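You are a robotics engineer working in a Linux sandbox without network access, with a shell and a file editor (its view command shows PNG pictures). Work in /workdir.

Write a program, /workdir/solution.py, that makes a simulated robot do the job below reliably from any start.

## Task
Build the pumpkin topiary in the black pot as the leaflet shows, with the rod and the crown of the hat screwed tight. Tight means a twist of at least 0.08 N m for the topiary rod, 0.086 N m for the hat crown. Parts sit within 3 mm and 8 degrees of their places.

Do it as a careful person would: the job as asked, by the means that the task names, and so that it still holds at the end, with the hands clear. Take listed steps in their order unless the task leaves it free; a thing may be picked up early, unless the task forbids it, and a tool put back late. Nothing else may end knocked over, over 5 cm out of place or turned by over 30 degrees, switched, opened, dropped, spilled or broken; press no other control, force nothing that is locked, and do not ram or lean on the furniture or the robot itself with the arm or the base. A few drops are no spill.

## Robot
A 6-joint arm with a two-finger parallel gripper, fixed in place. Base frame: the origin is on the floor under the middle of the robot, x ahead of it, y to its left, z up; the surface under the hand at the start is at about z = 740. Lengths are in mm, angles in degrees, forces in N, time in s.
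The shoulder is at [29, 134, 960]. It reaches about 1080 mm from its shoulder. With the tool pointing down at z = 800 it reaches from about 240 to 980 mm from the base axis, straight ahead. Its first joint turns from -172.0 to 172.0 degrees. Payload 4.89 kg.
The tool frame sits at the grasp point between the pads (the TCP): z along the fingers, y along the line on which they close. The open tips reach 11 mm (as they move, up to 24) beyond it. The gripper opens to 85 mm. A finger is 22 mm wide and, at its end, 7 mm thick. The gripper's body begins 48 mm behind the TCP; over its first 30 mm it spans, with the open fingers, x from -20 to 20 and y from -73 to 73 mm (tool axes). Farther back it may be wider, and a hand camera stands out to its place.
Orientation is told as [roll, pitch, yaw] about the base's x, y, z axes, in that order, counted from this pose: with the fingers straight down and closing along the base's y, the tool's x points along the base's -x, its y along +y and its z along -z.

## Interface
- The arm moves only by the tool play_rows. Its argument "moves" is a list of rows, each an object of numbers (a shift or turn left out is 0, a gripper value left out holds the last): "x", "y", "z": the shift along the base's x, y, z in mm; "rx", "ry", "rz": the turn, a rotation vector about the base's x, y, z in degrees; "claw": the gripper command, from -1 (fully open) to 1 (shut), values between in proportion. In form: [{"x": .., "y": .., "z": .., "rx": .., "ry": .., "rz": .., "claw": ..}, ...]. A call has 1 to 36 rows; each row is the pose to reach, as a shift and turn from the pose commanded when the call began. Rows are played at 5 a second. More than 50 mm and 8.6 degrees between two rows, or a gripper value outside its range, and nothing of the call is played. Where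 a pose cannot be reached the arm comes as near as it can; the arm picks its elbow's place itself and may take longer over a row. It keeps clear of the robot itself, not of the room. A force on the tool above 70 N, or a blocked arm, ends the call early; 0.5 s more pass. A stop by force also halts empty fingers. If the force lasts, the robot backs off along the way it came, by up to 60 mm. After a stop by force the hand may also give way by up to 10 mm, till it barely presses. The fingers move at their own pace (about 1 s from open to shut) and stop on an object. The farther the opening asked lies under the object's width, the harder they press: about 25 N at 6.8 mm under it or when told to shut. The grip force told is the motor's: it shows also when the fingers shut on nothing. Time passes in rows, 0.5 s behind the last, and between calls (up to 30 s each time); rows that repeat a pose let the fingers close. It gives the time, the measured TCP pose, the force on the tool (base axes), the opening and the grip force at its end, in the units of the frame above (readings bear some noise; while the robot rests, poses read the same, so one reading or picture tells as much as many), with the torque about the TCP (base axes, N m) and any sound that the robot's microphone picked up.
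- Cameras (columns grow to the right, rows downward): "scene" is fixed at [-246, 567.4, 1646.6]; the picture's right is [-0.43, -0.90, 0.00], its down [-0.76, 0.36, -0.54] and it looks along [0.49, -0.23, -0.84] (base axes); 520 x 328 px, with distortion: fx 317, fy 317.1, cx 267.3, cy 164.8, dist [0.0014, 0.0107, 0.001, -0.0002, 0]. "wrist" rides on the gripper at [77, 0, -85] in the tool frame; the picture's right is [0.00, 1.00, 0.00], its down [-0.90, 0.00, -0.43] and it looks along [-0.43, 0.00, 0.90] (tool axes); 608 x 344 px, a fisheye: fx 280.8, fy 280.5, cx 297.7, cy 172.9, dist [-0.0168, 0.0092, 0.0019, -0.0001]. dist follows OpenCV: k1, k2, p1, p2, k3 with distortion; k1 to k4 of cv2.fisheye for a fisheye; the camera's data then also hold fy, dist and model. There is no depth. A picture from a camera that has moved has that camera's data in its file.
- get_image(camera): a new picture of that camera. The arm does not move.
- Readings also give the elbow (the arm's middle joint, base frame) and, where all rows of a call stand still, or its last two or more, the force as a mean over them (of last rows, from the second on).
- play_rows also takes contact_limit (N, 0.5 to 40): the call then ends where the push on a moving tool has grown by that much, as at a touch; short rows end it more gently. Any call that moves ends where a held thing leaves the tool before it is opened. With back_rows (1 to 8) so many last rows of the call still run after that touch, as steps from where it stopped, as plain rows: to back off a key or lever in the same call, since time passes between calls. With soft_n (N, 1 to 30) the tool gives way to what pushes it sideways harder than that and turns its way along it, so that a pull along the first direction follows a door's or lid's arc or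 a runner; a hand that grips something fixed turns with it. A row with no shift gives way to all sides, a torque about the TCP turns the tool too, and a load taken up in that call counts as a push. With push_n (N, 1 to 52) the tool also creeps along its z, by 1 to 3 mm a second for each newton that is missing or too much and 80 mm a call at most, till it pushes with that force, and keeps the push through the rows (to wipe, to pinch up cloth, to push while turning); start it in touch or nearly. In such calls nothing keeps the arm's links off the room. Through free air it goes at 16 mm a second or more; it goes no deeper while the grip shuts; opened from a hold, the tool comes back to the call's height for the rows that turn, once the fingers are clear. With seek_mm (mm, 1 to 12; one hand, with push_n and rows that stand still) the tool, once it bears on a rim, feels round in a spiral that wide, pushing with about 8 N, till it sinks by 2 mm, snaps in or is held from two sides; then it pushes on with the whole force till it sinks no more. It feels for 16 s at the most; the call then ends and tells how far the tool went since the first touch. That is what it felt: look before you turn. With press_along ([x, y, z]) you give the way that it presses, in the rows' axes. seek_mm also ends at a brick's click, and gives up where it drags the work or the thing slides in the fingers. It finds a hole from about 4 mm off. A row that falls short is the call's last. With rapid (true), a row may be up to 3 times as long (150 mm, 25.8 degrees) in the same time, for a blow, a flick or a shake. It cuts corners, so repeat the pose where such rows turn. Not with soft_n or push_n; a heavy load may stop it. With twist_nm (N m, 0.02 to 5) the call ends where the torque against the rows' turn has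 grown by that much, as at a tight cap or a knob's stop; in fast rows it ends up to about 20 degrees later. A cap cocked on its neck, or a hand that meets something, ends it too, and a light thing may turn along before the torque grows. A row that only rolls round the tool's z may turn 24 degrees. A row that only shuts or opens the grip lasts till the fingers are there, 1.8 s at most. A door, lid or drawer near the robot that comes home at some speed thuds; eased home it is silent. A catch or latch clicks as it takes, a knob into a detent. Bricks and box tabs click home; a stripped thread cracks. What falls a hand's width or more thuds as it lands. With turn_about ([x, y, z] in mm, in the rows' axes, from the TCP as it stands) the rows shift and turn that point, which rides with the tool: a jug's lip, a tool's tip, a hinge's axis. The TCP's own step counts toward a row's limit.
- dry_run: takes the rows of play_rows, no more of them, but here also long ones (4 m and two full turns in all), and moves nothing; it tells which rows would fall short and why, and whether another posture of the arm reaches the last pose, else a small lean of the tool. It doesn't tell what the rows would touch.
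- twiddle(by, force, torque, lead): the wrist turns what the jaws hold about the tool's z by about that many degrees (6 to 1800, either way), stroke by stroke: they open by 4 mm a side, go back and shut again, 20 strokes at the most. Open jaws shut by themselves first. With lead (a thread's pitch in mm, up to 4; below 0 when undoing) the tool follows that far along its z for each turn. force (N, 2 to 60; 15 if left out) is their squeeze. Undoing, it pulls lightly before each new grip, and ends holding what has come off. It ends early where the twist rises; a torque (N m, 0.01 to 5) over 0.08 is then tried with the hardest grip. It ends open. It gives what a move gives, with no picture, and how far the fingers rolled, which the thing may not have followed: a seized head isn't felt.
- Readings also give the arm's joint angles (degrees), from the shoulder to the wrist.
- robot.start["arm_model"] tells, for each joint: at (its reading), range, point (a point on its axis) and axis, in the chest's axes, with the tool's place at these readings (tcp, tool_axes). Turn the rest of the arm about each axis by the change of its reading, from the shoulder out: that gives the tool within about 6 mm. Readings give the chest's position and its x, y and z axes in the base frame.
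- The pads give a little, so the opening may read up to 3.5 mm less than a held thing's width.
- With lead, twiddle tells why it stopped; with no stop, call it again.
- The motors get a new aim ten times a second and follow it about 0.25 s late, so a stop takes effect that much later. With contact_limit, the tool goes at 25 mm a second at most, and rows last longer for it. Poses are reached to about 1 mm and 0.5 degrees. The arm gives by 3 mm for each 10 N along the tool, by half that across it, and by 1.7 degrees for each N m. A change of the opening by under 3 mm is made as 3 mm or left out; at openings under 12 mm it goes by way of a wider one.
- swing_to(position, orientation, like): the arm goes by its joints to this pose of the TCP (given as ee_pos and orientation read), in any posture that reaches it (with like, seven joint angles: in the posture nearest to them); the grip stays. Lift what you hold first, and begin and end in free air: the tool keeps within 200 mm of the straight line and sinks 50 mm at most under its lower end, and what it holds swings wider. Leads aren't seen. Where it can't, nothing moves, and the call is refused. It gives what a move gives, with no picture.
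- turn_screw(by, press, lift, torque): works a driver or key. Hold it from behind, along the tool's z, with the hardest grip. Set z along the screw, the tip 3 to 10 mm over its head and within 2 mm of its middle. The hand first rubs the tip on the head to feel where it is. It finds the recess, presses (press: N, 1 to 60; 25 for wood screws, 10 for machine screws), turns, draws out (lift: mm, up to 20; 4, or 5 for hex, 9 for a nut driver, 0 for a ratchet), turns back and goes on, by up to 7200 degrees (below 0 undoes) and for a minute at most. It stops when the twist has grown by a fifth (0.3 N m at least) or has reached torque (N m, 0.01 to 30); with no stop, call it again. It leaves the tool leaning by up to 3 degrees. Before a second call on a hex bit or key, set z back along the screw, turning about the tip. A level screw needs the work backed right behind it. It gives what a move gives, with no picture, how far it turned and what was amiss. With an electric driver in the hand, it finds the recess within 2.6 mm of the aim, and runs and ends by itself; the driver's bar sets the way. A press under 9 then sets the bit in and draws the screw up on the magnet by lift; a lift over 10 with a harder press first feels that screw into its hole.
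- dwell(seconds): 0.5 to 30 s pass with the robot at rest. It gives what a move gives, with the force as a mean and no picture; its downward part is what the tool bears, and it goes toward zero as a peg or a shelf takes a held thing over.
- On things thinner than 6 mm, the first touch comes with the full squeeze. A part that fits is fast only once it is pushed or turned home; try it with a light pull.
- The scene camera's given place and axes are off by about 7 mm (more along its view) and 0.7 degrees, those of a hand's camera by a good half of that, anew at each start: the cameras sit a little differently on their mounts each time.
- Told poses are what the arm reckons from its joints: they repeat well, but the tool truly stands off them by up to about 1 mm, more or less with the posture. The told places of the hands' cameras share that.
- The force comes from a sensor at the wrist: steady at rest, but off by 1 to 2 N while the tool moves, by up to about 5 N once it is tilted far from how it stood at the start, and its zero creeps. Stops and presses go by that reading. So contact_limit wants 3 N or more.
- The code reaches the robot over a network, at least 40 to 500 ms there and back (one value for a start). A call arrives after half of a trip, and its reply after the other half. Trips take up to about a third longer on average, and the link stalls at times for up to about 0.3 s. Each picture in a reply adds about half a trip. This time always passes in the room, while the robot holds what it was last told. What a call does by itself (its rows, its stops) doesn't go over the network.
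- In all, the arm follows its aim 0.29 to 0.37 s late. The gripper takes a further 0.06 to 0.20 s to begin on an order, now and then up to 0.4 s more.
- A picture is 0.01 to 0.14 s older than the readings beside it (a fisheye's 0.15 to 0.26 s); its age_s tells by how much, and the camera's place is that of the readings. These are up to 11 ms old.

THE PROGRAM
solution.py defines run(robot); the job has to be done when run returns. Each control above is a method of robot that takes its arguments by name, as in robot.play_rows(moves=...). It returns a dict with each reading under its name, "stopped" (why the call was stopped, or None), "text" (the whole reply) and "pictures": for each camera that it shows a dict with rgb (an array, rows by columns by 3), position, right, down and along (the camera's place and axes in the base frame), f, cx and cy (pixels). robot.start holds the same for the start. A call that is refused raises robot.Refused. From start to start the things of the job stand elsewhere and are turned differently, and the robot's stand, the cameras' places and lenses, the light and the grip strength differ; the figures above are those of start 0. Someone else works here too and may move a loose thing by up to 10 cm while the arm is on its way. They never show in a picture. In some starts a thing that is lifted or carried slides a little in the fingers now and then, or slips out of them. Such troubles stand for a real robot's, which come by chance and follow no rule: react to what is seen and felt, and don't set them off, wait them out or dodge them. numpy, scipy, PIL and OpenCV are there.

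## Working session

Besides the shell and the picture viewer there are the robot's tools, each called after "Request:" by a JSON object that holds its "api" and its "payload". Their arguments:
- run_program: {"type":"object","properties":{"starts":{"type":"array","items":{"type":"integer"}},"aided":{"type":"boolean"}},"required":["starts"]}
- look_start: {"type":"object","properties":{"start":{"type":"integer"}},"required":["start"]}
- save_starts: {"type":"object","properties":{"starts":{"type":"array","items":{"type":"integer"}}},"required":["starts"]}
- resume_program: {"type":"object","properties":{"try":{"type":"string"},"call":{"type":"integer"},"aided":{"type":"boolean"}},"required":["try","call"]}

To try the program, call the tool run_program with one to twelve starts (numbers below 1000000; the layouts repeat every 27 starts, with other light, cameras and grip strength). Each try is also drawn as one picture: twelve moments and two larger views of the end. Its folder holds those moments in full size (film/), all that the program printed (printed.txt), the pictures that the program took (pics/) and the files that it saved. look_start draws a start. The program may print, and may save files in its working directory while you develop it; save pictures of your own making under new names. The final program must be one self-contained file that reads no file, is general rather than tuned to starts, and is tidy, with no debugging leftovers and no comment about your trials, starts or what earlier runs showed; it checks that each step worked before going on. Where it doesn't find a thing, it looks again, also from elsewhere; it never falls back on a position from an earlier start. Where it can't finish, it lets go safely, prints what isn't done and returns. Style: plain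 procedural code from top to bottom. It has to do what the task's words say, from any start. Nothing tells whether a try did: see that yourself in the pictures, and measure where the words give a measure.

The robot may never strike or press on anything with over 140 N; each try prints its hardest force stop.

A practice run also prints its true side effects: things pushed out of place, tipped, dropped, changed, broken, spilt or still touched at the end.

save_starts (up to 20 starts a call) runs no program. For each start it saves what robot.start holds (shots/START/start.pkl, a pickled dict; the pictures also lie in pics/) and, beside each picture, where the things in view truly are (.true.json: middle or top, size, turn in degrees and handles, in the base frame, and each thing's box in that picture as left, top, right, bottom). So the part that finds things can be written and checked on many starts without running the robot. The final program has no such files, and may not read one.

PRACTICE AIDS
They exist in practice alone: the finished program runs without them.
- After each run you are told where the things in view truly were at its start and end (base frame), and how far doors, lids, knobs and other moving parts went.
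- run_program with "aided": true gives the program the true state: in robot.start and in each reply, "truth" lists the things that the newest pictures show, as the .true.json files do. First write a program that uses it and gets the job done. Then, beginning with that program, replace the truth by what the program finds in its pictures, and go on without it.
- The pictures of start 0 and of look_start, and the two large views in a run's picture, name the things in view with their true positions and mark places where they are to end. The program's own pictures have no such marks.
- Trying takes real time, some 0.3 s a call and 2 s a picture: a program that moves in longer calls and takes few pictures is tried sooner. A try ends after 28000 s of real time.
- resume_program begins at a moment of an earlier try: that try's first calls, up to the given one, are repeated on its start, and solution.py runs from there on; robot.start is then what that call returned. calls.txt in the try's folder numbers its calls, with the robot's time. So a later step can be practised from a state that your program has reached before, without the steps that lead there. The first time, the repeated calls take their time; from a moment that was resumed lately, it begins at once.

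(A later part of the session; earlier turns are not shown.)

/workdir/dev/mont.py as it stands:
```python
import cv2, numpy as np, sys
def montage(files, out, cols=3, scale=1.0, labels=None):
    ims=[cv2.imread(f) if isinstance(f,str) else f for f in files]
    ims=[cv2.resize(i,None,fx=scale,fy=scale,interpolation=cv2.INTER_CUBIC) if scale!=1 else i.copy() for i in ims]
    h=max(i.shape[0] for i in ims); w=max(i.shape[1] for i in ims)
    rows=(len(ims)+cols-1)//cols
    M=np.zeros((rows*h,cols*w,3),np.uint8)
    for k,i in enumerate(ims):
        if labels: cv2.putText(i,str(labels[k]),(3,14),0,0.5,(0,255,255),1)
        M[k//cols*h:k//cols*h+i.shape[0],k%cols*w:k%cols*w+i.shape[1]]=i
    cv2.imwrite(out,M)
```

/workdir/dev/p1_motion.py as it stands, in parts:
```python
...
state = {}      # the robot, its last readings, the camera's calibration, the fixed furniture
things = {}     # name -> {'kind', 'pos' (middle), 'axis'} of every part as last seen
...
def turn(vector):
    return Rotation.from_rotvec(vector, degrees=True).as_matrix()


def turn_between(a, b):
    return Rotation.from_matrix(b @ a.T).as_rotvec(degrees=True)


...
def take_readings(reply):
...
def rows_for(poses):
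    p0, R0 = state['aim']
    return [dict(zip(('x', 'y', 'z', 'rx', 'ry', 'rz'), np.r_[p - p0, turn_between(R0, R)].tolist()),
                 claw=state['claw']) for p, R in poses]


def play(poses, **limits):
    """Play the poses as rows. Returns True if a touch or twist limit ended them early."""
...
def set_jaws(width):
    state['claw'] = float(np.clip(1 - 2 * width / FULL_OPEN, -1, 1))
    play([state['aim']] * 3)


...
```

```bash
cd /workdir; cut -c1-150 runs/016_start8/printed.txt | sed -n '1,135p' | grep -v -E "board|hover|grip |touch \["
```

```text
   4 #1 find_pot 0.75 0.80 [363.3 324.1 780.0]
  47 #11 find_pot 0.84 0.47 [362.8 325.4 780.0]
  47 #11 calibrate 0.83 [0.1 -0.0 -2.5] 0.9963 [361.1 324.0 780.0] err[-1.9 -2.0 -0.0]t0
  47 #11 leaflet 1.94 0.55 [560.1 580.6 -46.3] err[0.1 -1.4 -0.3]
  47 #11 large (0.86) (err[1.1 -2.0 1.4]t180)
  47 #11 small (0.81) (err[-2.4 -1.8 -0.3]t0)
  47 #11 collar (0.83) (err[-0.9 -3.8 -1.2]t0)
  47 #11 brim (0.77 0.00 0.00) (err[-0.9 -3.1 -1.3]t0)
  47 #11 crown (0.77 0.00 0.00) (err[-2.5 -1.2 0.1]t0)
  47 #11 pick (0.72 0.64) (err[-2.9 -1.7 0.5]t104 err[-3.1 -0.8 2.7]t0)
  47 #11 bead (0.77 0.76) (err[-0.5 -2.4 1.4]t0 err[0.7 -3.0 0.5]t0)
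  47 #11 medium (0.55 0.26 0.15) (err[-0.7 -2.7 0.4]t98)
  47 #11 rod (0.73 0.40 0.13) (err[-3.2 -1.4 -2.5]t0)
 104 #18 find_pot 0.88 0.29 [360.4 323.8 780.0]
 104 #18 calibrate 0.79 [-1.2 3.5 -3.1] 0.9958 [363.1 326.3 780.0] err[0.1 0.3 -0.0]t0
 104 #18 find_pot 0.90 0.79 [363.1 326.3 780.0]
 104 #18 calibrate 0.82 [-0.9 2.8 -2.0] 0.9932 [363.1 326.2 778.9] err[0.1 0.2 -1.1]t0
 104 #18 large (0.82 0.08 0.02) (err[0.5 0.8 -0.3]t180)
 104 #18 small (0.75) (err[0.3 -0.3 -1.2]t0)
 104 #18 collar (0.83) (err[0.5 0.3 -0.6]t0)
 104 #18 brim (0.78 0.25 0.10) (err[0.1 0.3 -1.3]t0)
 104 #18 crown (0.85 0.00 0.00) (err[-0.3 0.6 -1.3]t0)
 104 #18 pick (0.76 0.65) (err[0.9 -1.7 -0.8]t104 err[-0.4 0.2 0.3]t0)
 104 #18 bead (0.79 0.78 0.33) (err[0.7 0.4 -0.2]t0 err[0.6 0.0 -0.9]t0)
 104 #18 medium (0.51 0.22 0.00) (err[-0.1 0.1 -2.0]t98)
 104 #18 rod (0.76 0.32 0.17) (err[-0.1 -0.5 -2.0]t0)
 137 #22 locate first pick 4 0.74 103.46 err[0.8 -1.4 -0.8]t104
 156 #24 in hand 0.70 [1.0 -0.6 -0.2] [0.1 0.1 -0.3] w22.5 err[0.7 -1.4 -1.5]t103
 166 #25 in hand 0.69 [1.4 -0.3 -1.2] [0.2 -0.7 -0.4] w22.5 err[1.0 -0.5 -0.2]t1
 166 #25 over pot 0.82 [-0.1 -2.2 -0.0] [39.5 40.0 90.4 69.5 115.4 166.6]
 171 #25 in at [0.4 -0.2 -8.4]
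 173 #25 slid to 2.4 (3.50 2.20 -0.20)
 199 #28 topiary 0.72 3 [-0.1 -0.1 0.0] err[0.0 0.2 -1.1]t0
 199 #28 seated pick 0.77 1.00 [-0.0 0.4 1.0] 0.31 err[0.3 -0.4 -0.2]t0
 199 #28 DONE first pick
 220 #32 locate second pick 4 0.73 0.00 err[-0.1 0.2 -1.1]t0
 241 #34 in hand 0.78 [1.2 -0.3 -2.8] [-0.3 -1.9 -0.1] w22.9 err[-0.1 0.3 -1.9]t0
 246 #35 in hand 0.77 [1.2 0.4 -2.8] [-0.2 -1.9 -0.1] w22.9 err[0.5 0.2 -1.3]t0
 246 #35 over pot 0.70 [0.1 0.4 0.0] [34.9 12.8 124.5 137.3 90.0 34.9]
 251 #35 in at [0.0 -0.3 -9.4]
 253 #35 slid to -0.7 (0.10 -0.50 0.90)
 282 #38 topiary 0.62 3 [0.1 0.0 0.0] err[0.2 0.2 -1.1]t0
 282 #38 seated pick 0.77 1.00 [-0.0 -0.4 1.0] 0.39 err[-0.0 -0.2 -0.1]t0
 282 #38 DONE second pick
 300 #42 locate rod 4 0.73 0.00 err[-0.2 -0.5 -1.1]t0
 320 #44 in hand 0.65 [-0.9 -0.3 2.3] [-0.2 0.3 0.0] w14.1 err[0.4 -0.4 -0.8]t0
 331 #45 in hand 0.75 [-2.1 0.1 2.0] [-0.0 -0.1 0.0] w14.1 err[0.9 -0.3 -0.3]t0
 331 #45 over pot 0.65 [-0.3 0.0 0.0] [29.6 -4.1 119.2 115.1 90.0 -138.4]
 342 #45 turned [0.6 0.1 -1.9] (2.30 -2.80 5.30)
 344 #45 holds [0.3 0.1 -1.8] (1.90 -1.80 0.00)
 406 #45 twiddle [363.9 326.0 981.8] None 890.00 (0.13 0.06 0.01)
 468 #45 twiddle [363.9 325.5 978.5] None 900.00 (0.21 0.00 0.01)
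 502 #45 twiddle [364.2 325.8 978.7] the twist at the wrist rose to the torque asked for 181.00 (0.12 0.06 0.01)
 529 #48 topiary 0.19 3 [0.4 -0.4 -0.0] err[-7.5 -6.2 -1.1]t0
 529 #48 find_pot 0.57 0.71 [371.6 332.2 778.9]
 547 #51 topiary 0.70 3 [0.1 0.1 0.0] err[0.7 0.3 -1.1]t0
 547 #51 seated rod 0.83 1.00 [-0.1 0.0 -0.2] 0.13 err[0.7 0.3 -1.3]t0
 547 #51 DONE rod
 572 #55 locate leaf collar 4 0.58 0.00 err[0.0 0.4 -1.1]t0
 595 #57 in hand 0.59 [-0.5 0.3 1.4] [0.3 -0.0 -0.2] w55.2 err[0.9 -0.5 -1.5]t0
 606 #58 in hand 0.60 [-1.8 -1.1 2.4] [0.4 0.2 -0.3] w55.2 err[1.1 0.2 -1.2]t1
 606 #58 over pot 0.83 [-0.8 -1.3 0.0] [35.6 29.8 97.6 88.6 100.5 167.3]
 612 #58 in at [0.2 -0.1 -24.1]
 620 #58 slid to 0.0 (3.90 0.70 0.80)
 647 #61 topiary 0.70 3 [-0.1 -0.1 0.0] err[0.6 0.2 -1.1]t0
 647 #61 seated collar 0.46 1.00 [-0.7 -0.1 0.6] 0.24 err[-0.0 0.1 -0.5]t0
 647 #61 DONE leaf collar
 674 #65 locate large pumpkin 4 0.74 0.00 err[0.4 0.7 -1.1]t180
 695 #67 in hand 0.68 [0.4 0.1 0.3] [0.2 1.7 -0.2] w58.8 err[0.3 0.7 -1.1]t180
 703 #68 in hand 0.67 [-1.2 -0.1 0.6] [-0.1 2.3 0.1] w58.8 err[1.4 0.3 -0.8]t180
 703 #68 over pot 0.82 [-0.7 -1.2 0.0] [35.6 28.5 96.9 86.6 100.5 167.3]
 729 #68 in at [1.4 0.1 -24.1]
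 737 #68 slid to -0.1 (3.50 0.50 1.10)
 764 #71 topiary 0.63 3 [-0.1 -0.0 0.0] err[0.6 0.2 -1.1]t0
 764 #71 seated large 0.53 1.00 [0.3 0.2 1.3] 1.05 err[-0.1 0.3 0.2]t180
 764 #71 DONE large pumpkin
 788 #75 locate first bead 4 0.80 0.00 err[0.3 0.6 -1.1]t0
 812 #77 in hand 0.71 [0.9 0.6 -0.3] [0.0 4.7 0.0] w26.9 err[0.1 0.4 -0.8]t1
 820 #78 in hand 0.44 [-3.5 0.2 0.5] [-0.0 -3.5 0.0] w26.9 err[0.3 -0.7 -1.6]t1
 820 #78 over pot 0.58 [-0.4 -0.7 0.0] [30.3 20.2 100.0 88.1 90.9 -1.5]
 826 #78 in at [-0.0 0.1 -23.7]
 831 #78 slid to 0.0 (3.10 0.50 0.60)
 862 #81 topiary 0.65 3 [0.1 0.2 0.0] err[0.6 0.4 -1.1]t0
 862 #81 seated bead 0.53 1.00 [-0.7 0.4 -0.8] 0.39 err[-0.1 -0.2 -2.0]t0
 862 #81 DONE first bead
 884 #85 locate medium pumpkin 4 0.52 81.54 err[-0.0 0.7 -1.2]t98
 905 #87 in hand 0.46 [-1.0 0.3 3.0] [-0.2 -0.4 0.3] w50.8 err[1.2 0.7 0.0]t98
 916 #88 in hand 0.53 [-0.1 -0.4 2.1] [0.0 3.0 0.1] w50.8 err[0.5 -0.4 -0.0]t179
 916 #88 over pot 0.78 [-1.4 -0.6 0.0] [18.8 27.8 93.0 67.0 71.3 -166.8]
 922 #88 in at [-0.2 0.2 -23.9]
 927 #88 slid to 0.8 (3.10 1.60 2.00)
 954 #91 topiary 0.57 3 [0.1 -0.1 0.0] err[0.7 0.3 -1.1]t0
 954 #91 seated medium 0.54 1.00 [-0.2 0.0 0.5] 1.47 err[0.6 0.3 -0.7]t180
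 954 #91 DONE medium pumpkin
 979 #95 locate second bead 4 0.74 0.00 err[0.1 0.4 -1.1]t0
1010 #97 in hand 0.74 [0.4 -0.9 0.4] [-0.0 -5.1 -0.0] w26.9 err[1.4 0.1 -1.3]t0
1020 #98 in hand 0.65 [0.8 0.6 1.2] [-0.2 -1.2 -0.1] w26.9 err[0.5 0.2 -0.9]t0
1020 #98 over pot 0.58 [-0.6 -0.4 0.0] [30.3 16.7 95.4 80.1 90.9 -1.5]
1026 #98 in at [0.0 0.4 -23.7]
1029 #98 slid to 0.2 (3.10 0.50 0.60)
1059 #101 topiary 0.53 3 [-0.1 -0.0 0.0] err[0.6 0.2 -1.1]t0
1059 #101 seated bead 0.60 0.98 [-0.2 0.8 0.5] 1.20 err[0.4 -0.0 57.3]t0
1059 #101 DONE second bead
1080 #105 locate small pumpkin 4 0.78 0.00 err[0.5 -0.2 -1.1]t0
1106 #107 in hand 0.66 [0.4 -0.4 0.9] [0.3 -0.7 0.0] w43.7 err[0.6 -0.6 -0.3]t0
1116 #108 in hand 0.65 [-0.6 0.5 0.9] [-0.2 -1.5 0.0] w43.7 err[0.9 -0.1 -0.9]t1
1116 #108 over pot 0.50 [-0.1 -0.7 0.0] [29.7 -2.9 117.5 114.6 90.0 -50.3]
1122 #108 in at [0.1 0.0 -24.2]
1124 #108 slid to -0.0 (0.90 -1.70 6.40)
```

View /workdir/runs/016_start0/film.png

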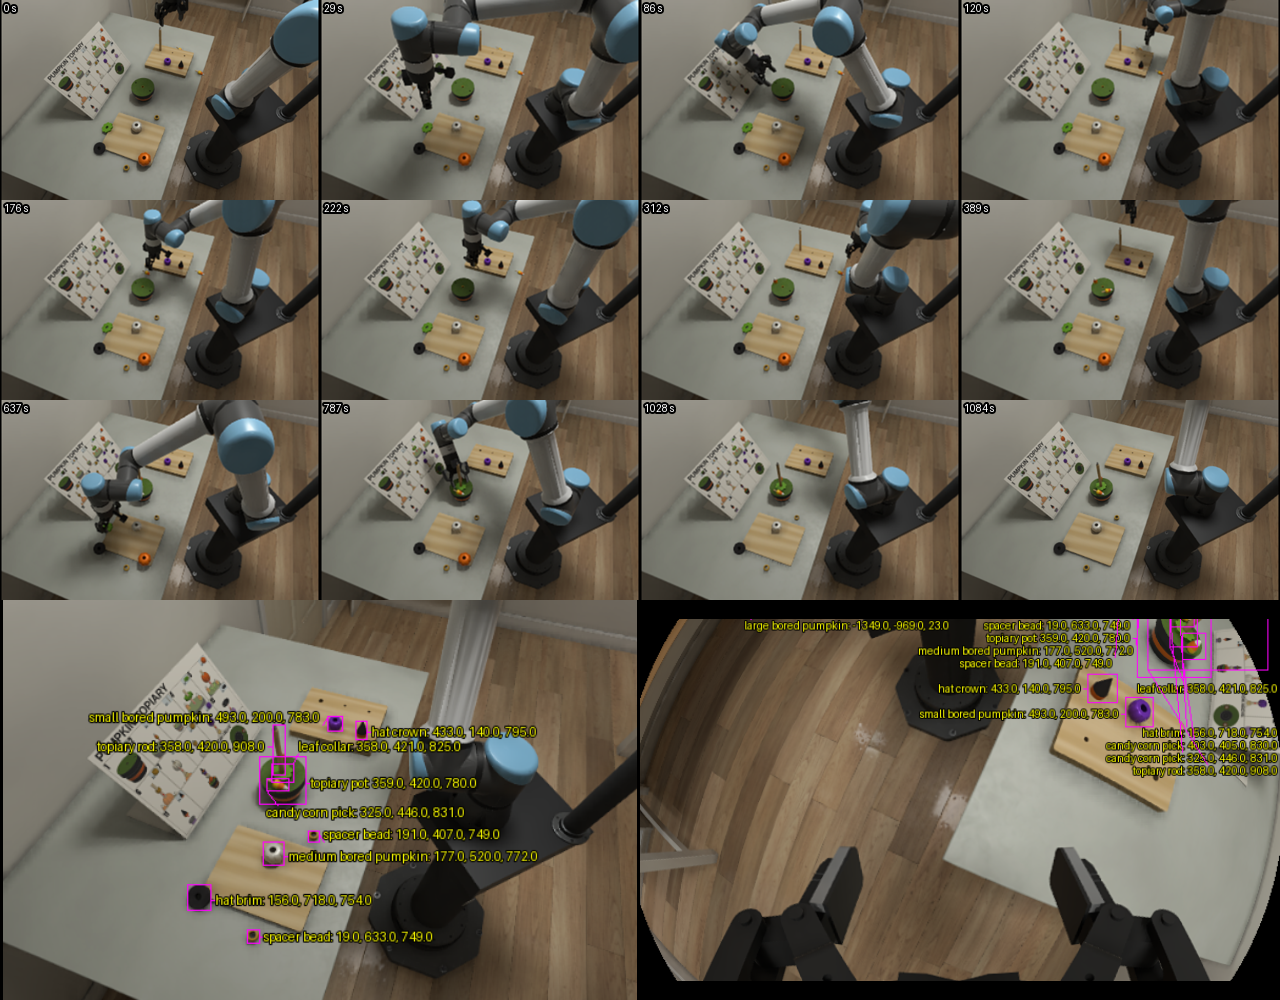

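```bash
cd /workdir; for s in 0 15; do grep -E "twiddle|topiary|TROUBLE|turned|holds|thread" runs/016_start$s/printed.txt | cut -c1-170 | head -14; done; grep -n twiddle runs/016_start0/calls.txt runs/016_start8/calls.txt; sed -n '1,400p' runs/016_start0/calls.txt | awk '$2>852 && $2<866'; grep -E "in hand|grip|slid" runs/016_start0/printed.txt | cut -c1-110
```

```text
 225 #34 topiary 0.84 3 [0.2 0.0 -0.0] err[0.4 0.0 0.2]t0
 298 #37 topiary 0.68 3 [-0.1 0.1 -0.0] err[0.3 0.1 0.2]t0
 385 #47 topiary 0.64 3 [-0.1 -0.1 0.0] err[0.1 0.0 0.2]t0
 437 #54 thread touch [0.6 -0.4 -1.4]
 442 #54 turned [0.1 0.4 -2.3] (-0.70 -0.20 3.50)
 444 #54 holds [0.1 0.4 -2.2] (-0.40 0.20 -1.30)
 507 #54 twiddle [356.8 412.6 982.1] None 890.00 (-0.08 -0.02 0.03)
 570 #54 twiddle [356.4 411.9 980.4] None 900.00 (-0.04 0.03 0.01)
 603 #54 twiddle [356.3 412.9 980.4] the twist at the wrist rose to the torque asked for 181.00 (-0.08 0.00 0.03)
 628 #57 topiary 0.61 3 [2.9 7.7 0.0] err[0.0 -0.3 0.2]t0
 663 #62 TROUBLE the fingers met something beside the leaf collar
 808 #82 topiary 0.66 3 [0.2 -0.2 0.0] err[0.2 -0.2 0.2]t0
 859 #88 TROUBLE stopped in row 11: the held thing left the tool; the commanded pose is now the measured one
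 969 #112 TROUBLE the large pumpkin is nowhere to be seen
 183 #28 topiary 0.73 3 [0.2 -0.0 -0.0] err[0.7 0.4 -0.7]t0
 250 #38 topiary 0.64 3 [0.1 -0.0 0.0] err[0.8 0.4 -0.7]t0
 297 #45 thread touch [-0.1 0.1 -1.4]
 303 #45 turned [-0.1 0.4 -2.2] (-2.40 -1.60 5.60)
 304 #45 holds [-0.2 0.2 -2.2] (-0.90 -0.70 -0.70)
 368 #45 twiddle [323.2 542.7 979.2] None 890.00 (-0.07 0.02 0.02)
 432 #45 twiddle [323.1 542.6 977.3] None 900.00 (-0.02 -0.02 0.01)
 456 #45 twiddle [322.8 542.1 977.3] the twist at the wrist rose to the torque asked for 79.00 (-0.05 0.01 0.01)
 475 #48 topiary 0.73 3 [0.4 -0.3 0.0] err[0.2 0.1 -0.7]t0
 556 #58 topiary 0.71 3 [0.0 0.2 0.0] err[0.2 0.3 -0.7]t0
 640 #68 topiary 0.66 3 [-0.3 0.1 0.0] err[-0.0 0.4 -0.7]t0
 680 #73 TROUBLE the fingers missed the first bead
 809 #93 topiary 0.66 3 [0.0 -0.0 0.0] err[-0.2 0.4 -0.7]t0
 890 #103 topiary 0.56 3 [0.2 0.0 0.0] err[-0.0 0.4 -0.7]t0
runs/016_start0/calls.txt:203:203 506.7 s twiddle
runs/016_start0/calls.txt:204:204 569.6 s twiddle
runs/016_start0/calls.txt:205:205 603.4 s twiddle
runs/016_start8/calls.txt:137:137 406.1 s twiddle
runs/016_start8/calls.txt:138:138 468.1 s twiddle
runs/016_start8/calls.txt:139:139 502.0 s twiddle
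309 852.6 s play_rows
310 854.4 s play_rows
311 855.6 s play_rows
312 855.7 s get_image
313 859.0 s play_rows
314 860.6 s dwell
315 862.5 s play_rows
316 863.9 s play_rows
 140 #23 grip 6.80 24.70 [0.0 -0.2 -1.0] (0.50 -0.10 -0.40)
 143 #24 in hand 0.67 [0.1 0.6 -1.1] [-0.0 3.9 -0.1] w6.8 err[-1.5 -1.6 -0.1]t103
 195 #29 grip 22.40 25.10 [-0.1 0.1 0.4] (0.40 0.20 0.50)
 198 #30 in hand 0.64 [0.9 -0.0 -1.2] [0.2 0.2 -0.4] w22.4 err[0.3 -1.7 0.3]t103
 212 #31 in hand 0.73 [1.2 0.0 -0.7] [0.1 -2.6 -0.2] w22.4 err[0.9 -0.1 1.7]t3
 274 #34 slid to 2.2 (0.60 -2.50 3.00)
 335 #42 grip 23.90 25.10 [-0.5 0.2 0.2] (0.00 2.20 1.90)
 338 #43 in hand 0.21 [0.2 0.3 -0.1] [-0.4 -4.4 0.1] w23.9 err[0.2 -2.2 -0.5]t104
 348 #44 in hand 0.21 [-0.6 -0.8 -2.4] [0.3 8.0 -1.0] w22.4 err[1.6 -3.7 -3.6]t145
 353 #44 slid to 10.6 (-1.00 3.20 2.80)
 357 #44 slid to 8.9 (-0.80 2.60 3.00)
 361 #44 slid to 5.9 (-1.00 2.70 2.50)
 419 #52 grip 14.10 24.70 [-0.6 -0.2 0.0] (-0.10 -0.10 0.00)
 422 #53 in hand 0.70 [-0.2 -0.1 0.5] [0.2 0.2 0.0] w14.1 err[0.2 -0.4 -0.1]t0
 432 #54 in hand 0.76 [-1.0 0.1 0.6] [0.1 0.1 0.0] w14.1 err[0.9 -1.0 0.4]t0
 755 #77 grip 55.50 24.90 [-0.2 -0.3 0.2] (-0.80 0.90 -0.20)
 758 #78 in hand 0.62 [0.9 0.2 -0.5] [0.2 0.5 -0.1] w55.5 err[1.3 -0.5 -0.1]t0
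 770 #79 in hand 0.56 [0.4 -0.6 -0.7] [0.3 0.3 -0.3] w55.5 err[0.8 -1.0 0.2]t0
 784 #79 slid to 0.0 (1.10 -0.60 1.40)
 853 #87 grip 59.70 24.10 [0.3 -0.1 0.1] (-0.70 0.40 0.10)
 856 #88 in hand 0.64 [0.7 0.5 -1.2] [0.1 2.0 -0.0] w59.7 err[0.9 0.3 0.3]t0
```

```bash
cd /workdir; grep -B4 -A1 "TROUBLE the fingers" runs/016_start0/printed.txt runs/016_start15/printed.txt -h | cut -c1-150; grep -E "locate (leaf|first bead|second pick|first pick)" -A1 runs/016_start0/printed.txt -h| cut -c1-150; grep -E "locate first bead" -A2 runs/016_start15/printed.txt | cut -c1-150; ls runs/016_start0/pics | head -4; cat > dev/pics.py <<'EOF'
import sys,glob
sys.path.insert(0,'/workdir/dev')
from mont import montage
files=[];labs=[]
for a in sys.argv[2:]:
    run,ns=a.split(':')
    P=sorted(glob.glob(f'/workdir/runs/{run}/pics/*wrist*.png'))
    for n in ns.split(','):
        files.append(P[int(n)-1+(1 if P[0].split('/')[-1].startswith('000') else 0)]); labs.append(run+' '+n)
montage(files,'/workdir/dev/m1.png',cols=int(sys.argv[1]),labels=labs)
EOF
python3 dev/pics.py 3 016_start0:42,43,44,62 016_start15:72,73
```

```text
 628 #57 seated rod 0.82 1.00 [-0.0 0.0 -0.2] 0.09 err[1.0 -0.3 -0.0]t0
 628 #57 DONE rod
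 647 #61 locate leaf collar 4 0.59 16.68 err[0.9 0.0 -0.3]t16
 657 #62 hover 0.58 1.00 [-0.1 -0.2 0.6] lean -40 slant 23 [8.0 0.0 17.1] 70.00
 663 #62 TROUBLE the fingers met something beside the leaf collar
 712 #72 find_pot 0.66 0.69 [359.0 419.9 780.2]
--
 640 #68 DONE large pumpkin
 660 #72 locate first bead 4 0.79 0.00 err[0.5 0.5 -0.7]t0
 672 #73 hover 0.81 1.00 [0.1 -0.3 0.0] lean 32 slant 32 [-6.0 0.0 19.6] 41.00
 680 #73 grip 0.00 30.50 [-0.1 -0.2 0.1] (0.30 -0.60 0.30)
 680 #73 TROUBLE the fingers missed the first bead
 722 #83 find_pot 0.45 0.64 [323.8 542.4 779.3]
 124 #22 locate first pick 4 0.67 103.72 err[-1.2 -0.9 0.2]t104
 131 #23 hover 0.65 1.00 [0.5 0.1 -0.2] lean 88 slant 16 [25.0 0.0 12.3] 14.00
--
 182 #28 locate first pick 4 0.74 103.27 err[0.1 -0.8 0.5]t104
 187 #29 hover 0.76 1.00 [0.2 0.1 1.0] lean -64 slant 39 [0.3 0.0 20.0] 36.60
--
 319 #41 locate second pick 4 0.27 111.46 err[-4.9 -4.2 -0.0]t104
 326 #42 hover 0.27 1.00 [0.2 -0.5 0.3] lean -64 slant 47 [-2.7 0.0 20.0] 36.60
--
 647 #61 locate leaf collar 4 0.59 16.68 err[0.9 0.0 -0.3]t16
 657 #62 hover 0.58 1.00 [-0.1 -0.2 0.6] lean -40 slant 23 [8.0 0.0 17.1] 70.00
--
 741 #76 locate leaf collar 4 0.57 0.00 err[1.2 0.4 0.2]t0
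 748 #77 hover 0.46 1.00 [-0.2 -0.1 0.5] lean -40 slant 40 [8.0 0.0 17.1] 70.00
 660 #72 locate first bead 4 0.79 0.00 err[0.5 0.5 -0.7]t0
 672 #73 hover 0.81 1.00 [0.1 -0.3 0.0] lean 32 slant 32 [-6.0 0.0 19.6] 41.00
 680 #73 grip 0.00 30.50 [-0.1 -0.2 0.1] (0.30 -0.60 0.30)
--
 745 #87 locate first bead 4 0.82 0.00 err[0.2 -0.4 -0.7]t0
 752 #88 hover 0.88 1.00 [0.1 0.3 2.0] lean 32 slant 32 [-6.0 0.0 19.6] 41.00
 760 #88 grip 26.70 43.00 [-0.0 0.1 -0.5] (0.80 0.50 1.20)
000_scene.json
000_scene.png
000_wrist.json
000_wrist.png
```

View /workdir/dev/m1.png

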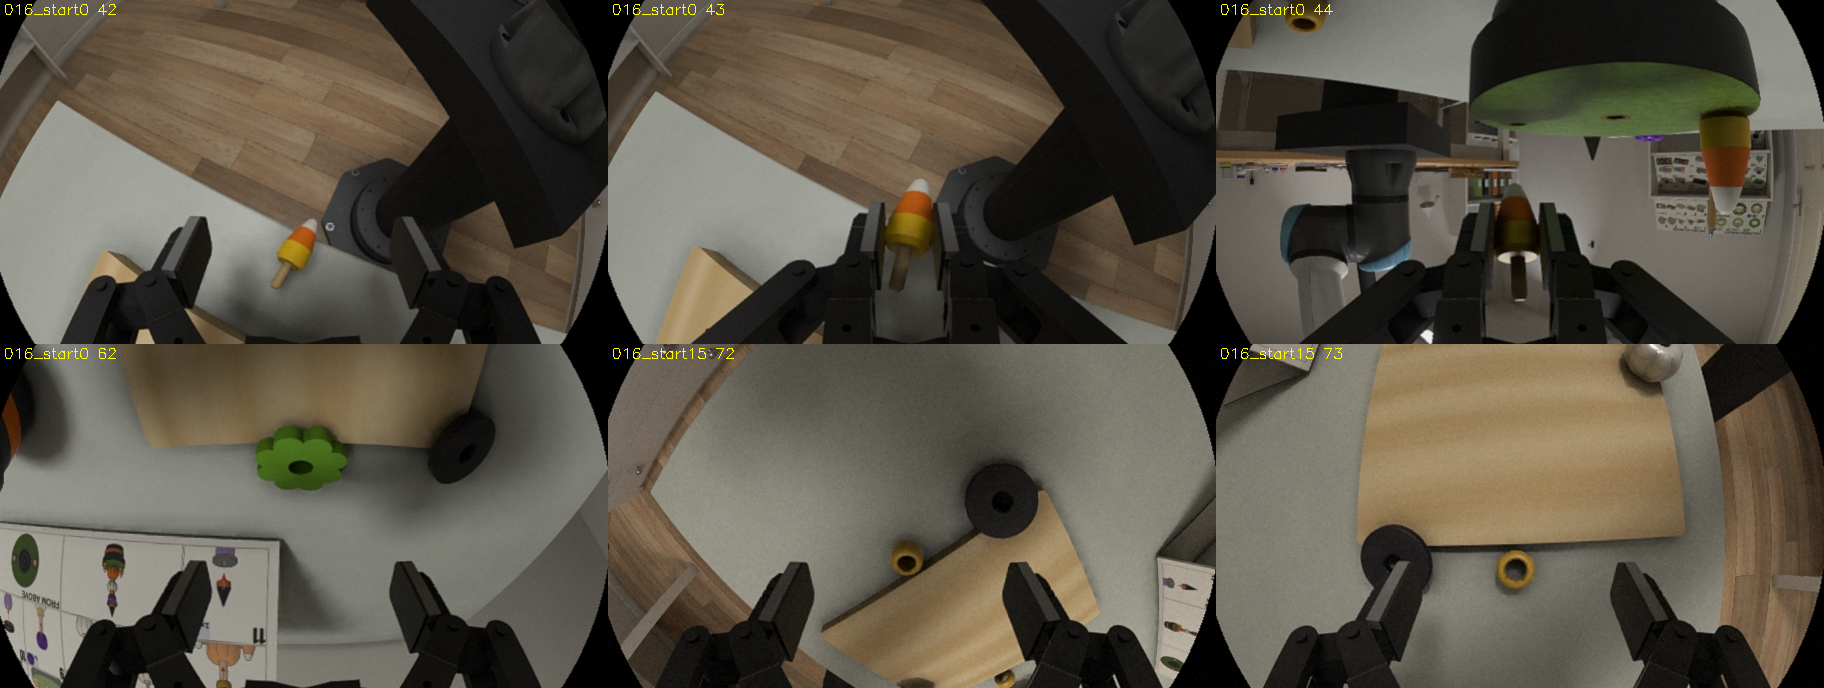

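```bash
cd /workdir; python3 dev/pics.py 3 016_start0:46,77,41 016_start15:88,86,162; grep -E "^ (3[4-9][0-9]) " runs/016_start0/printed.txt | cut -c1-140;  grep -E " pick \(" runs/016_start0/printed.txt | cut -c1-140
```

```text
 348 #44 in hand 0.21 [-0.6 -0.8 -2.4] [0.3 8.0 -1.0] w22.4 err[1.6 -3.7 -3.6]t145
 348 #44 over pot 0.52 [-1.3 1.5 0.0] [56.9 44.1 83.1 68.0 121.1 162.9]
 352 #44 in at [-0.2 -0.1 -8.5]
 353 #44 slid to 10.6 (-1.00 3.20 2.80)
 357 #44 slid to 8.9 (-0.80 2.60 3.00)
 361 #44 slid to 5.9 (-1.00 2.70 2.50)
 385 #47 topiary 0.64 3 [-0.1 -0.1 0.0] err[0.1 0.0 0.2]t0
 385 #47 seated pick 0.21 1.00 [0.6 -0.0 -1.4] 1.67 err[1.9 -16.4 -3.3]t105
 385 #47 DONE second pick
  40 #11 pick (0.56) (err[-2.9 -0.5 1.3]t104)
  92 #18 pick (0.54 0.38 0.24) (err[-1.9 -1.2 1.3]t104 err[-3.9 6.0 2.0]t104)
```

View /workdir/dev/m1.png

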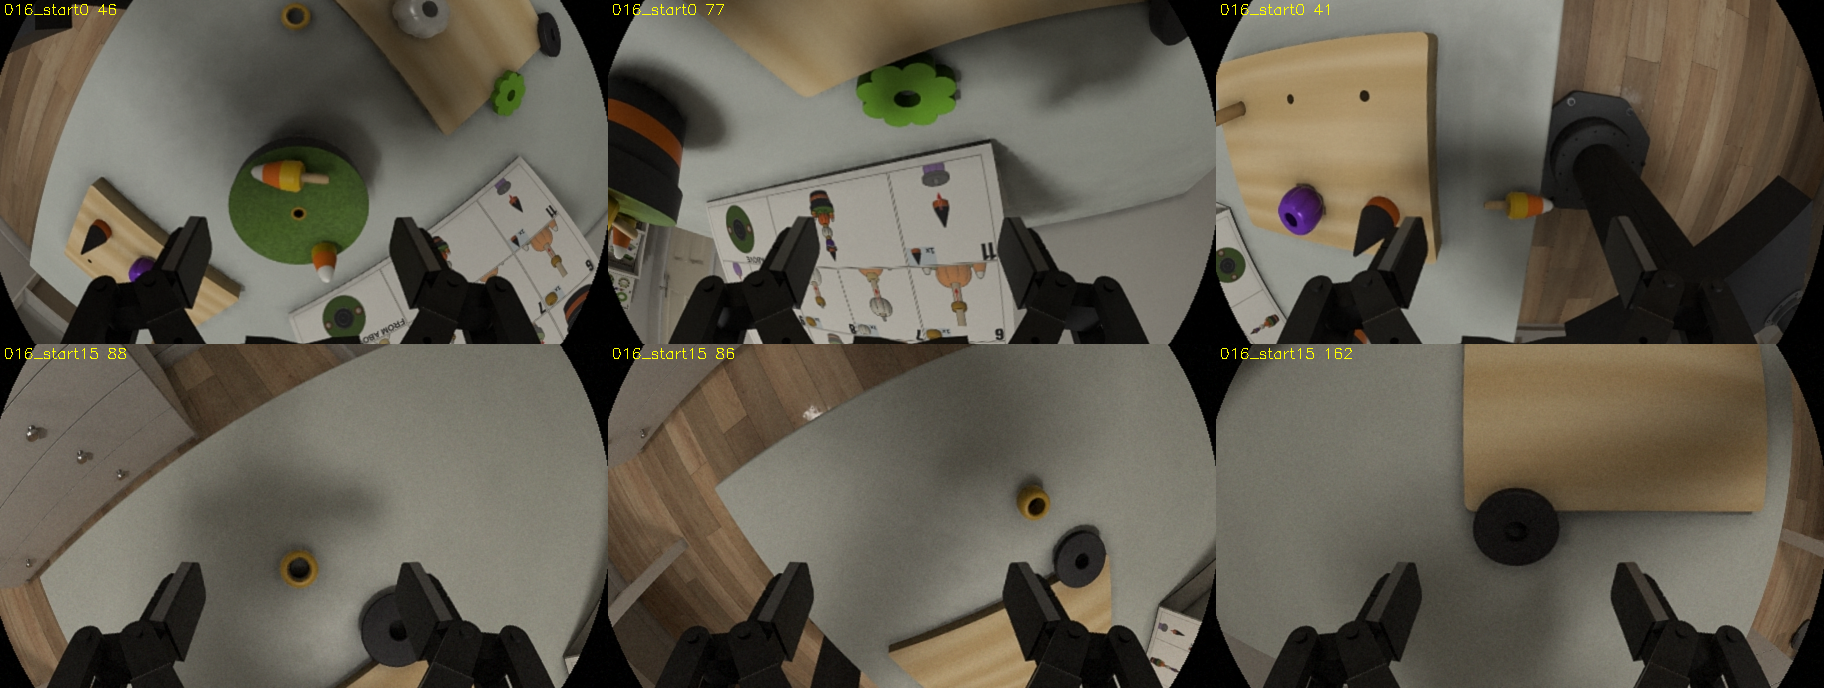

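```bash
cd /workdir; cat > dev/x1.py <<'EOF'

def tru(*names):
    T=state['robot'].get_image(camera='scene')['truth']
    return [(t['name'][8:11],t['centre'],t['yaw']) for t in T if any(n in t['name'] for n in names)]
def run(robot):
    things.clear()
    state.update(robot=robot, claw=0.2, load=None, table=740.0, boards=[], leaflet=None)
    take_readings(robot.start); print(state['p'],state['width'],state['reply']['joint angles'],tru('topiary pot','rod'))
    p,R=state['aim']; q6=state['reply']['joint angles'][-1]
    n=int((q6+150)/20)
    play([(p,turn([0,0,20*i])@R) for i in range(1,n+1)]+[(p,turn([0,0,20*n])@R)]); print(state['reply']['joint angles'])
    set_jaws(0)
    total=0
    for k in range(40):
        p,R=state['aim']; step=1.0
        rows=[(p,turn([0,0,-step*i])@R) for i in range(1,7)]
        play(rows+[rows[-1]]*2); total+=6*step
        print('%d %.3f'%(total,state['reply']['wrist_torque'][2]),state['reply']['contact_force'],*(tru('topiary pot','rod') if k%2 else []), state['reply'].get('sound',''))
        if abs(state['reply']['wrist_torque'][2])>0.2: break
    print(state['reply']['text'])
EOF
cat dev/p1_motion.py dev/x1.py dev/devhooks.py > solution.py
```

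```text
(no output)
```

Request:
{"api": "resume_program", "payload": {"try": "016_start8", "call": 138, "aided": true}}

```text
start 8: the program ran to its end; ended at 591 s after 63 calls; force stops 0; side effects: topiary rod is still touched; picture: runs/017_start8/film.png
truly, at the start (base frame, mm): topiary pot middle [363.0, 326.0, 780.0], turned 93.0 degrees; leaf collar middle [288.0, 754.0, 745.0], turned 110.0 degrees; large bored pumpkin middle [-31.0, 451.0, 763.0], turned 82.0 degrees; spacer bead middle [57.0, 590.0, 761.0], turned -34.0 degrees; medium bored pumpkin middle [81.0, 409.0, 766.0], turned 99.0 degrees; spacer bead middle [173.0, 491.0, 761.0], turned -93.0 degrees; small bored pumpkin middle [501.0, 221.0, 783.0], turned -47.0 degrees; hat brim middle [241.0, 612.0, 757.0], turned -56.0 degrees; candy corn pick middle [648.0, 60.0, 751.0], turned -131.0 degrees; candy corn pick middle [511.0, 93.0, 776.0], turned -47.0 degrees; topiary rod middle [625.0, 206.0, 841.0], turned -47.0 degrees; hat crown middle [439.0, 163.0, 795.0], turned -47.0 degrees; topiary fittings board middle [532.0, 187.0, 753.0], turned -47.0 degrees; topiary leaflet middle [560.0, 582.0, 873.0], turned -46.0 degrees
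truly, at the end (base frame, mm): topiary pot middle [359.0, 332.0, 780.0], turned 33.0 degrees; leaf collar middle [288.0, 754.0, 745.0], turned 110.0 degrees; large bored pumpkin middle [-31.0, 451.0, 763.0], turned 82.0 degrees; spacer bead middle [57.0, 590.0, 761.0], turned -34.0 degrees; medium bored pumpkin middle [81.0, 409.0, 766.0], turned 99.0 degrees; spacer bead middle [173.0, 491.0, 761.0], turned -93.0 degrees; small bored pumpkin middle [501.0, 221.0, 783.0], turned -47.0 degrees; hat brim middle [241.0, 612.0, 757.0], turned -56.0 degrees; candy corn pick middle [320.0, 306.0, 830.0], turned 65.0 degrees; candy corn pick middle [398.0, 358.0, 830.0], turned -52.0 degrees; topiary rod middle [360.0, 332.0, 908.0], turned 149.0 degrees; hat crown middle [439.0, 163.0, 795.0], turned -47.0 degrees; topiary fittings board middle [532.0, 187.0, 753.0], turned -47.0 degrees; topiary leaflet middle [560.0, 582.0, 873.0], turned -46.0 degrees; topiary parts board middle [166.0, 571.0, 746.0], turned -44.0 degrees
ot', [363.0, 326.0, 780.0], 93.0) ('rod', [363.0, 326.0, 908.0], -142.0) 
66 0.040 [0.8, 0.1, 0.9] 
72 0.100 [0.9, -0.8, 0.6] ('pot', [363.0, 326.0, 780.0], 92.0) ('rod', [363.0, 326.0, 908.0], -150.0) 
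78 0.110 [0.6, -0.9, 0.6] 
84 0.110 [0.8, -1.5, 1.0] ('pot', [364.0, 325.0, 780.0], 90.0) ('rod', [364.0, 325.0, 908.0], -155.0) 
90 0.070 [0.6, -1.0, 0.9] 
96 0.090 [0.6, -2.3, 0.8] ('pot', [364.0, 324.0, 780.0], 88.0) ('rod', [364.0, 324.0, 908.0], -157.0) 
102 0.110 [0.7, -2.1, 0.4] 
108 0.130 [0.7, -1.1, 0.8] ('pot', [363.0, 323.0, 780.0], 88.0) ('rod', [363.0, 324.0, 908.0], -157.0) 
114 0.040 [0.2, -2.7, 0.9] 
120 0.080 [0.4, -1.2, 0.3] ('pot', [362.0, 324.0, 780.0], 81.0) ('rod', [362.0, 324.0, 908.0], -164.0) 
126 0.080 [0.9, -1.5, 0.7] 
132 0.120 [0.8, -1.8, 0.5] ('pot', [362.0, 324.0, 780.0], 81.0) ('rod', [362.0, 324.0, 908.0], -164.0) 
138 0.080 [-1.2, -1.9, 0.7] 
144 0.110 [1.4, -1.0, 0.6] ('pot', [361.0, 324.0, 780.0], 74.0) ('rod', [361.0, 324.0, 908.0], -171.0) 
150 0.020 [2.4, -0.4, 1.9] 
156 0.030 [-1.7, -1.8, 0.8] ('pot', [359.0, 324.0, 780.0], 70.0) ('rod', [360.0, 324.0, 908.0], -175.0) 
162 0.080 [-0.2, -0.1, 0.5] 
168 0.150 [0.2, -1.7, 0.0] ('pot', [360.0, 325.0, 780.0], 67.0) ('rod', [360.0, 325.0, 908.0], -178.0) 
174 0.090 [1.5, -2.3, 0.8] 
180 0.060 [-1.1, -2.5, 0.4] ('pot', [358.0, 325.0, 780.0], 65.0) ('rod', [359.0, 325.0, 908.0], -180.0) 
186 0.060 [-1.0, -2.3, 0.6] 
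192 0.020 [-1.3, 0.5, 0.5] ('pot', [358.0, 327.0, 780.0], 61.0) ('rod', [358.0, 327.0, 908.0], 176.0) 
198 0.130 [0.7, -1.4, 0.5] 
204 0.050 [-0.7, -2.5, 0.6] ('pot', [358.0, 327.0, 780.0], 58.0) ('rod', [358.0, 327.0, 908.0], 173.0) 
210 -0.010 [0.2, 1.2, 0.9] 
216 0.080 [0.6, -2.5, 0.2] ('pot', [359.0, 328.0, 780.0], 53.0) ('rod', [359.0, 329.0, 908.0], 168.0) 
222 0.040 [-1.1, -1.5, 0.7] 
228 -0.010 [1.4, 1.1, 0.6] ('pot', [360.0, 332.0, 780.0], 44.0) ('rod', [360.0, 331.0, 908.0], 159.0) 
234 -0.020 [0.4, -3.8, 1.4] 
240 0.010 [-0.8, 0.5, 0.7] ('pot', [359.0, 332.0, 780.0], 34.0) ('rod', [360.0, 332.0, 908.0], 149.0) 
time_s: 590.0
ee_pos: [363.7, 325.8, 978.6]
orientation: [-0.1, -0.2, -61.6]
contact_force: [-0.8, 0.5, 0.7]
mean force: [-0.94, 0.26, 0.87]
wrist_torque: [0.24, 0.11, 0.01]
grip_width: 14.1
grip_force: 27.3
joint angles: [29.6, -4.2, 0.0, 118.7, 114.4, 90.2, 91.2]
elbow: [29.9, -9.0, 1384.0]
joints allow a turn about the tool's z of: [80.0, -260.0]
chest position: [0.0, 0.1, 959.7]
chest axes: [[1.0, 0.0, 0.0], [0.0, 1.0, 0.0], [0.0, 0.0, 1.0]]
```

```bash
cd /workdir; cat > dev/x1.py <<'EOF'

def tru(*names):
    T=state['robot'].get_image(camera='scene')['truth']
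    return [(t['name'][8:11],t['centre'],t['yaw']) for t in T if any(n in t['name'] for n in names)]
def run(robot):
    things.clear()
    state.update(robot=robot, claw=0.2, load=None, table=740.0, boards=[], leaflet=None)
    take_readings(robot.start)
    r=take_readings(robot.twiddle(by=1800,force=15,lead=1.25)); print(r['stopped'],r['fingers rolled'],r['time_s'],tru('topiary pot','rod'))
    p,R=state['aim']; q6=state['reply']['joint angles'][-1]
    n=int((q6+50)/20)
    if n>0: play([(p,turn([0,0,20*i])@R) for i in range(1,n+1)]+[(p,turn([0,0,20*n])@R)])
    print('rest',state['reply']['wrist_torque'])
    set_jaws(0); print('shut',state['reply']['wrist_torque'])
    for lim in (0.06,0.06,0.06,0.06,0.06,0.06,0.06,0.06):
        p,R=state['aim']
        rows=[(p,R)]*5+[(p,turn([0,0,-1.0*i])@R) for i in range(1,31)]
        r=take_readings(robot.play_rows(moves=rows_for(rows),push_n=12,twist_nm=lim))
        print('%.1f'%turn_between(R,state['R'])[2],r['wrist_torque'],r['contact_force'],'%.1f'%state['p'][2],str(r['stopped'])[16:90],*tru('topiary pot','rod'),[v for k,v in r.items() if 'sound' in k or 'heard' in k])
EOF
cat dev/p1_motion.py dev/x1.py dev/devhooks.py > solution.py
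```

```text
(no output)
```

Request:
{"api": "resume_program", "payload": {"try": "016_start8", "call": 138, "aided": true}}

```text
start 8: the program ran to its end; ended at 578 s after 20 calls; force stops 0; side effects: topiary rod is still touched; picture: runs/018_start8/film.png
truly, at the start (base frame, mm): topiary pot middle [363.0, 326.0, 780.0], turned 93.0 degrees; leaf collar middle [288.0, 754.0, 745.0], turned 110.0 degrees; large bored pumpkin middle [-31.0, 451.0, 763.0], turned 82.0 degrees; spacer bead middle [57.0, 590.0, 761.0], turned -34.0 degrees; medium bored pumpkin middle [81.0, 409.0, 766.0], turned 99.0 degrees; spacer bead middle [173.0, 491.0, 761.0], turned -93.0 degrees; small bored pumpkin middle [501.0, 221.0, 783.0], turned -47.0 degrees; hat brim middle [241.0, 612.0, 757.0], turned -56.0 degrees; candy corn pick middle [648.0, 60.0, 751.0], turned -131.0 degrees; candy corn pick middle [511.0, 93.0, 776.0], turned -47.0 degrees; topiary rod middle [625.0, 206.0, 841.0], turned -47.0 degrees; hat crown middle [439.0, 163.0, 795.0], turned -47.0 degrees; topiary fittings board middle [532.0, 187.0, 753.0], turned -47.0 degrees; topiary leaflet middle [560.0, 582.0, 873.0], turned -46.0 degrees
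truly, at the end (base frame, mm): topiary pot middle [353.0, 325.0, 780.0], turned -148.0 degrees; leaf collar middle [288.0, 754.0, 745.0], turned 110.0 degrees; large bored pumpkin middle [-31.0, 451.0, 763.0], turned 82.0 degrees; spacer bead middle [57.0, 590.0, 761.0], turned -34.0 degrees; medium bored pumpkin middle [81.0, 409.0, 766.0], turned 99.0 degrees; spacer bead middle [173.0, 491.0, 761.0], turned -93.0 degrees; small bored pumpkin middle [501.0, 221.0, 783.0], turned -47.0 degrees; hat brim middle [241.0, 612.0, 757.0], turned -56.0 degrees; candy corn pick middle [392.0, 350.0, 830.0], turned -115.0 degrees; candy corn pick middle [313.0, 300.0, 830.0], turned 127.0 degrees; topiary rod middle [353.0, 325.0, 908.0], turned -33.0 degrees; hat crown middle [439.0, 163.0, 795.0], turned -47.0 degrees; topiary fittings board middle [532.0, 187.0, 753.0], turned -47.0 degrees; topiary leaflet middle [560.0, 582.0, 873.0], turned -46.0 degrees; topiary parts board middle [166.0, 571.0, 746.0], turned -44.0 degrees
the grip shut on nothing 369.0 532.4 [('pot', [353.0, 326.0, 782.0], -143.0), ('rod', [352.0, 320.0, 910.0], -27.0)]
rest [0.19, -0.06, -0.02]
shut [0.16, 0.07, -0.03]
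-29.8 [0.06, 0.38, -0.02] [3.6, 0.3, 13.2] 952.5  ('pot', [353.0, 326.0, 782.0], -145.0) ('rod', [348.0, 324.0, 910.0], -30.0) []
-30.2 [0.16, 0.12, 0.01] [2.1, -1.3, 3.2] 930.4  ('pot', [352.0, 325.0, 782.0], -147.0) ('rod', [347.0, 325.0, 910.0], -32.0) []
-7.4 [0.22, 0.16, 0.0] [2.6, -2.2, 1.4] 905.0 4: the torque grew by the amount asked; the commanded pose is now the meas ('pot', [352.0, 325.0, 782.0], -148.0) ('rod', [347.0, 327.0, 910.0], -33.0) []
-0.1 [0.18, 0.21, 0.02] [3.0, -1.9, 0.8] 904.7 : the torque grew by the amount asked; the commanded pose is now the measu ('pot', [352.0, 325.0, 781.0], -148.0) ('rod', [348.0, 327.0, 909.0], -33.0) []
-0.1 [0.22, 0.15, 0.05] [2.5, -2.6, 1.7] 904.2 : the torque grew by the amount asked; the commanded pose is now the measu ('pot', [353.0, 325.0, 781.0], -148.0) ('rod', [350.0, 327.0, 909.0], -33.0) []
-0.7 [0.25, 0.16, 0.04] [2.4, -2.9, 2.1] 903.7 : the torque grew by the amount asked; the commanded pose is now the measu ('pot', [353.0, 325.0, 781.0], -148.0) ('rod', [351.0, 327.0, 909.0], -33.0) []
-0.2 [0.17, 0.16, 0.02] [2.3, -2.4, 2.2] 903.2 : the torque grew by the amount asked; the commanded pose is now the measu ('pot', [353.0, 325.0, 780.0], -148.0) ('rod', [352.0, 326.0, 908.0], -33.0) []
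-0.1 [0.18, 0.16, 0.01] [2.3, -1.7, 1.9] 902.9 : the torque grew by the amount asked; the commanded pose is now the measu ('pot', [353.0, 325.0, 780.0], -148.0) ('rod', [353.0, 325.0, 908.0], -33.0) []
```

```bash
cd /workdir; cat runs/018_start8/printed.txt | cut -c1-260
```

```text
the grip shut on nothing 369.0 532.4 [('pot', [353.0, 326.0, 782.0], -143.0), ('rod', [352.0, 320.0, 910.0], -27.0)]
rest [0.19, -0.06, -0.02]
shut [0.16, 0.07, -0.03]
-29.8 [0.06, 0.38, -0.02] [3.6, 0.3, 13.2] 952.5  ('pot', [353.0, 326.0, 782.0], -145.0) ('rod', [348.0, 324.0, 910.0], -30.0) []
-30.2 [0.16, 0.12, 0.01] [2.1, -1.3, 3.2] 930.4  ('pot', [352.0, 325.0, 782.0], -147.0) ('rod', [347.0, 325.0, 910.0], -32.0) []
-7.4 [0.22, 0.16, 0.0] [2.6, -2.2, 1.4] 905.0 4: the torque grew by the amount asked; the commanded pose is now the meas ('pot', [352.0, 325.0, 782.0], -148.0) ('rod', [347.0, 327.0, 910.0], -33.0) []
-0.1 [0.18, 0.21, 0.02] [3.0, -1.9, 0.8] 904.7 : the torque grew by the amount asked; the commanded pose is now the measu ('pot', [352.0, 325.0, 781.0], -148.0) ('rod', [348.0, 327.0, 909.0], -33.0) []
-0.1 [0.22, 0.15, 0.05] [2.5, -2.6, 1.7] 904.2 : the torque grew by the amount asked; the commanded pose is now the measu ('pot', [353.0, 325.0, 781.0], -148.0) ('rod', [350.0, 327.0, 909.0], -33.0) []
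-0.7 [0.25, 0.16, 0.04] [2.4, -2.9, 2.1] 903.7 : the torque grew by the amount asked; the commanded pose is now the measu ('pot', [353.0, 325.0, 781.0], -148.0) ('rod', [351.0, 327.0, 909.0], -33.0) []
-0.2 [0.17, 0.16, 0.02] [2.3, -2.4, 2.2] 903.2 : the torque grew by the amount asked; the commanded pose is now the measu ('pot', [353.0, 325.0, 780.0], -148.0) ('rod', [352.0, 326.0, 908.0], -33.0) []
-0.1 [0.18, 0.16, 0.01] [2.3, -1.7, 1.9] 902.9 : the torque grew by the amount asked; the commanded pose is now the measu ('pot', [353.0, 325.0, 780.0], -148.0) ('rod', [353.0, 325.0, 908.0], -33.0) []
```

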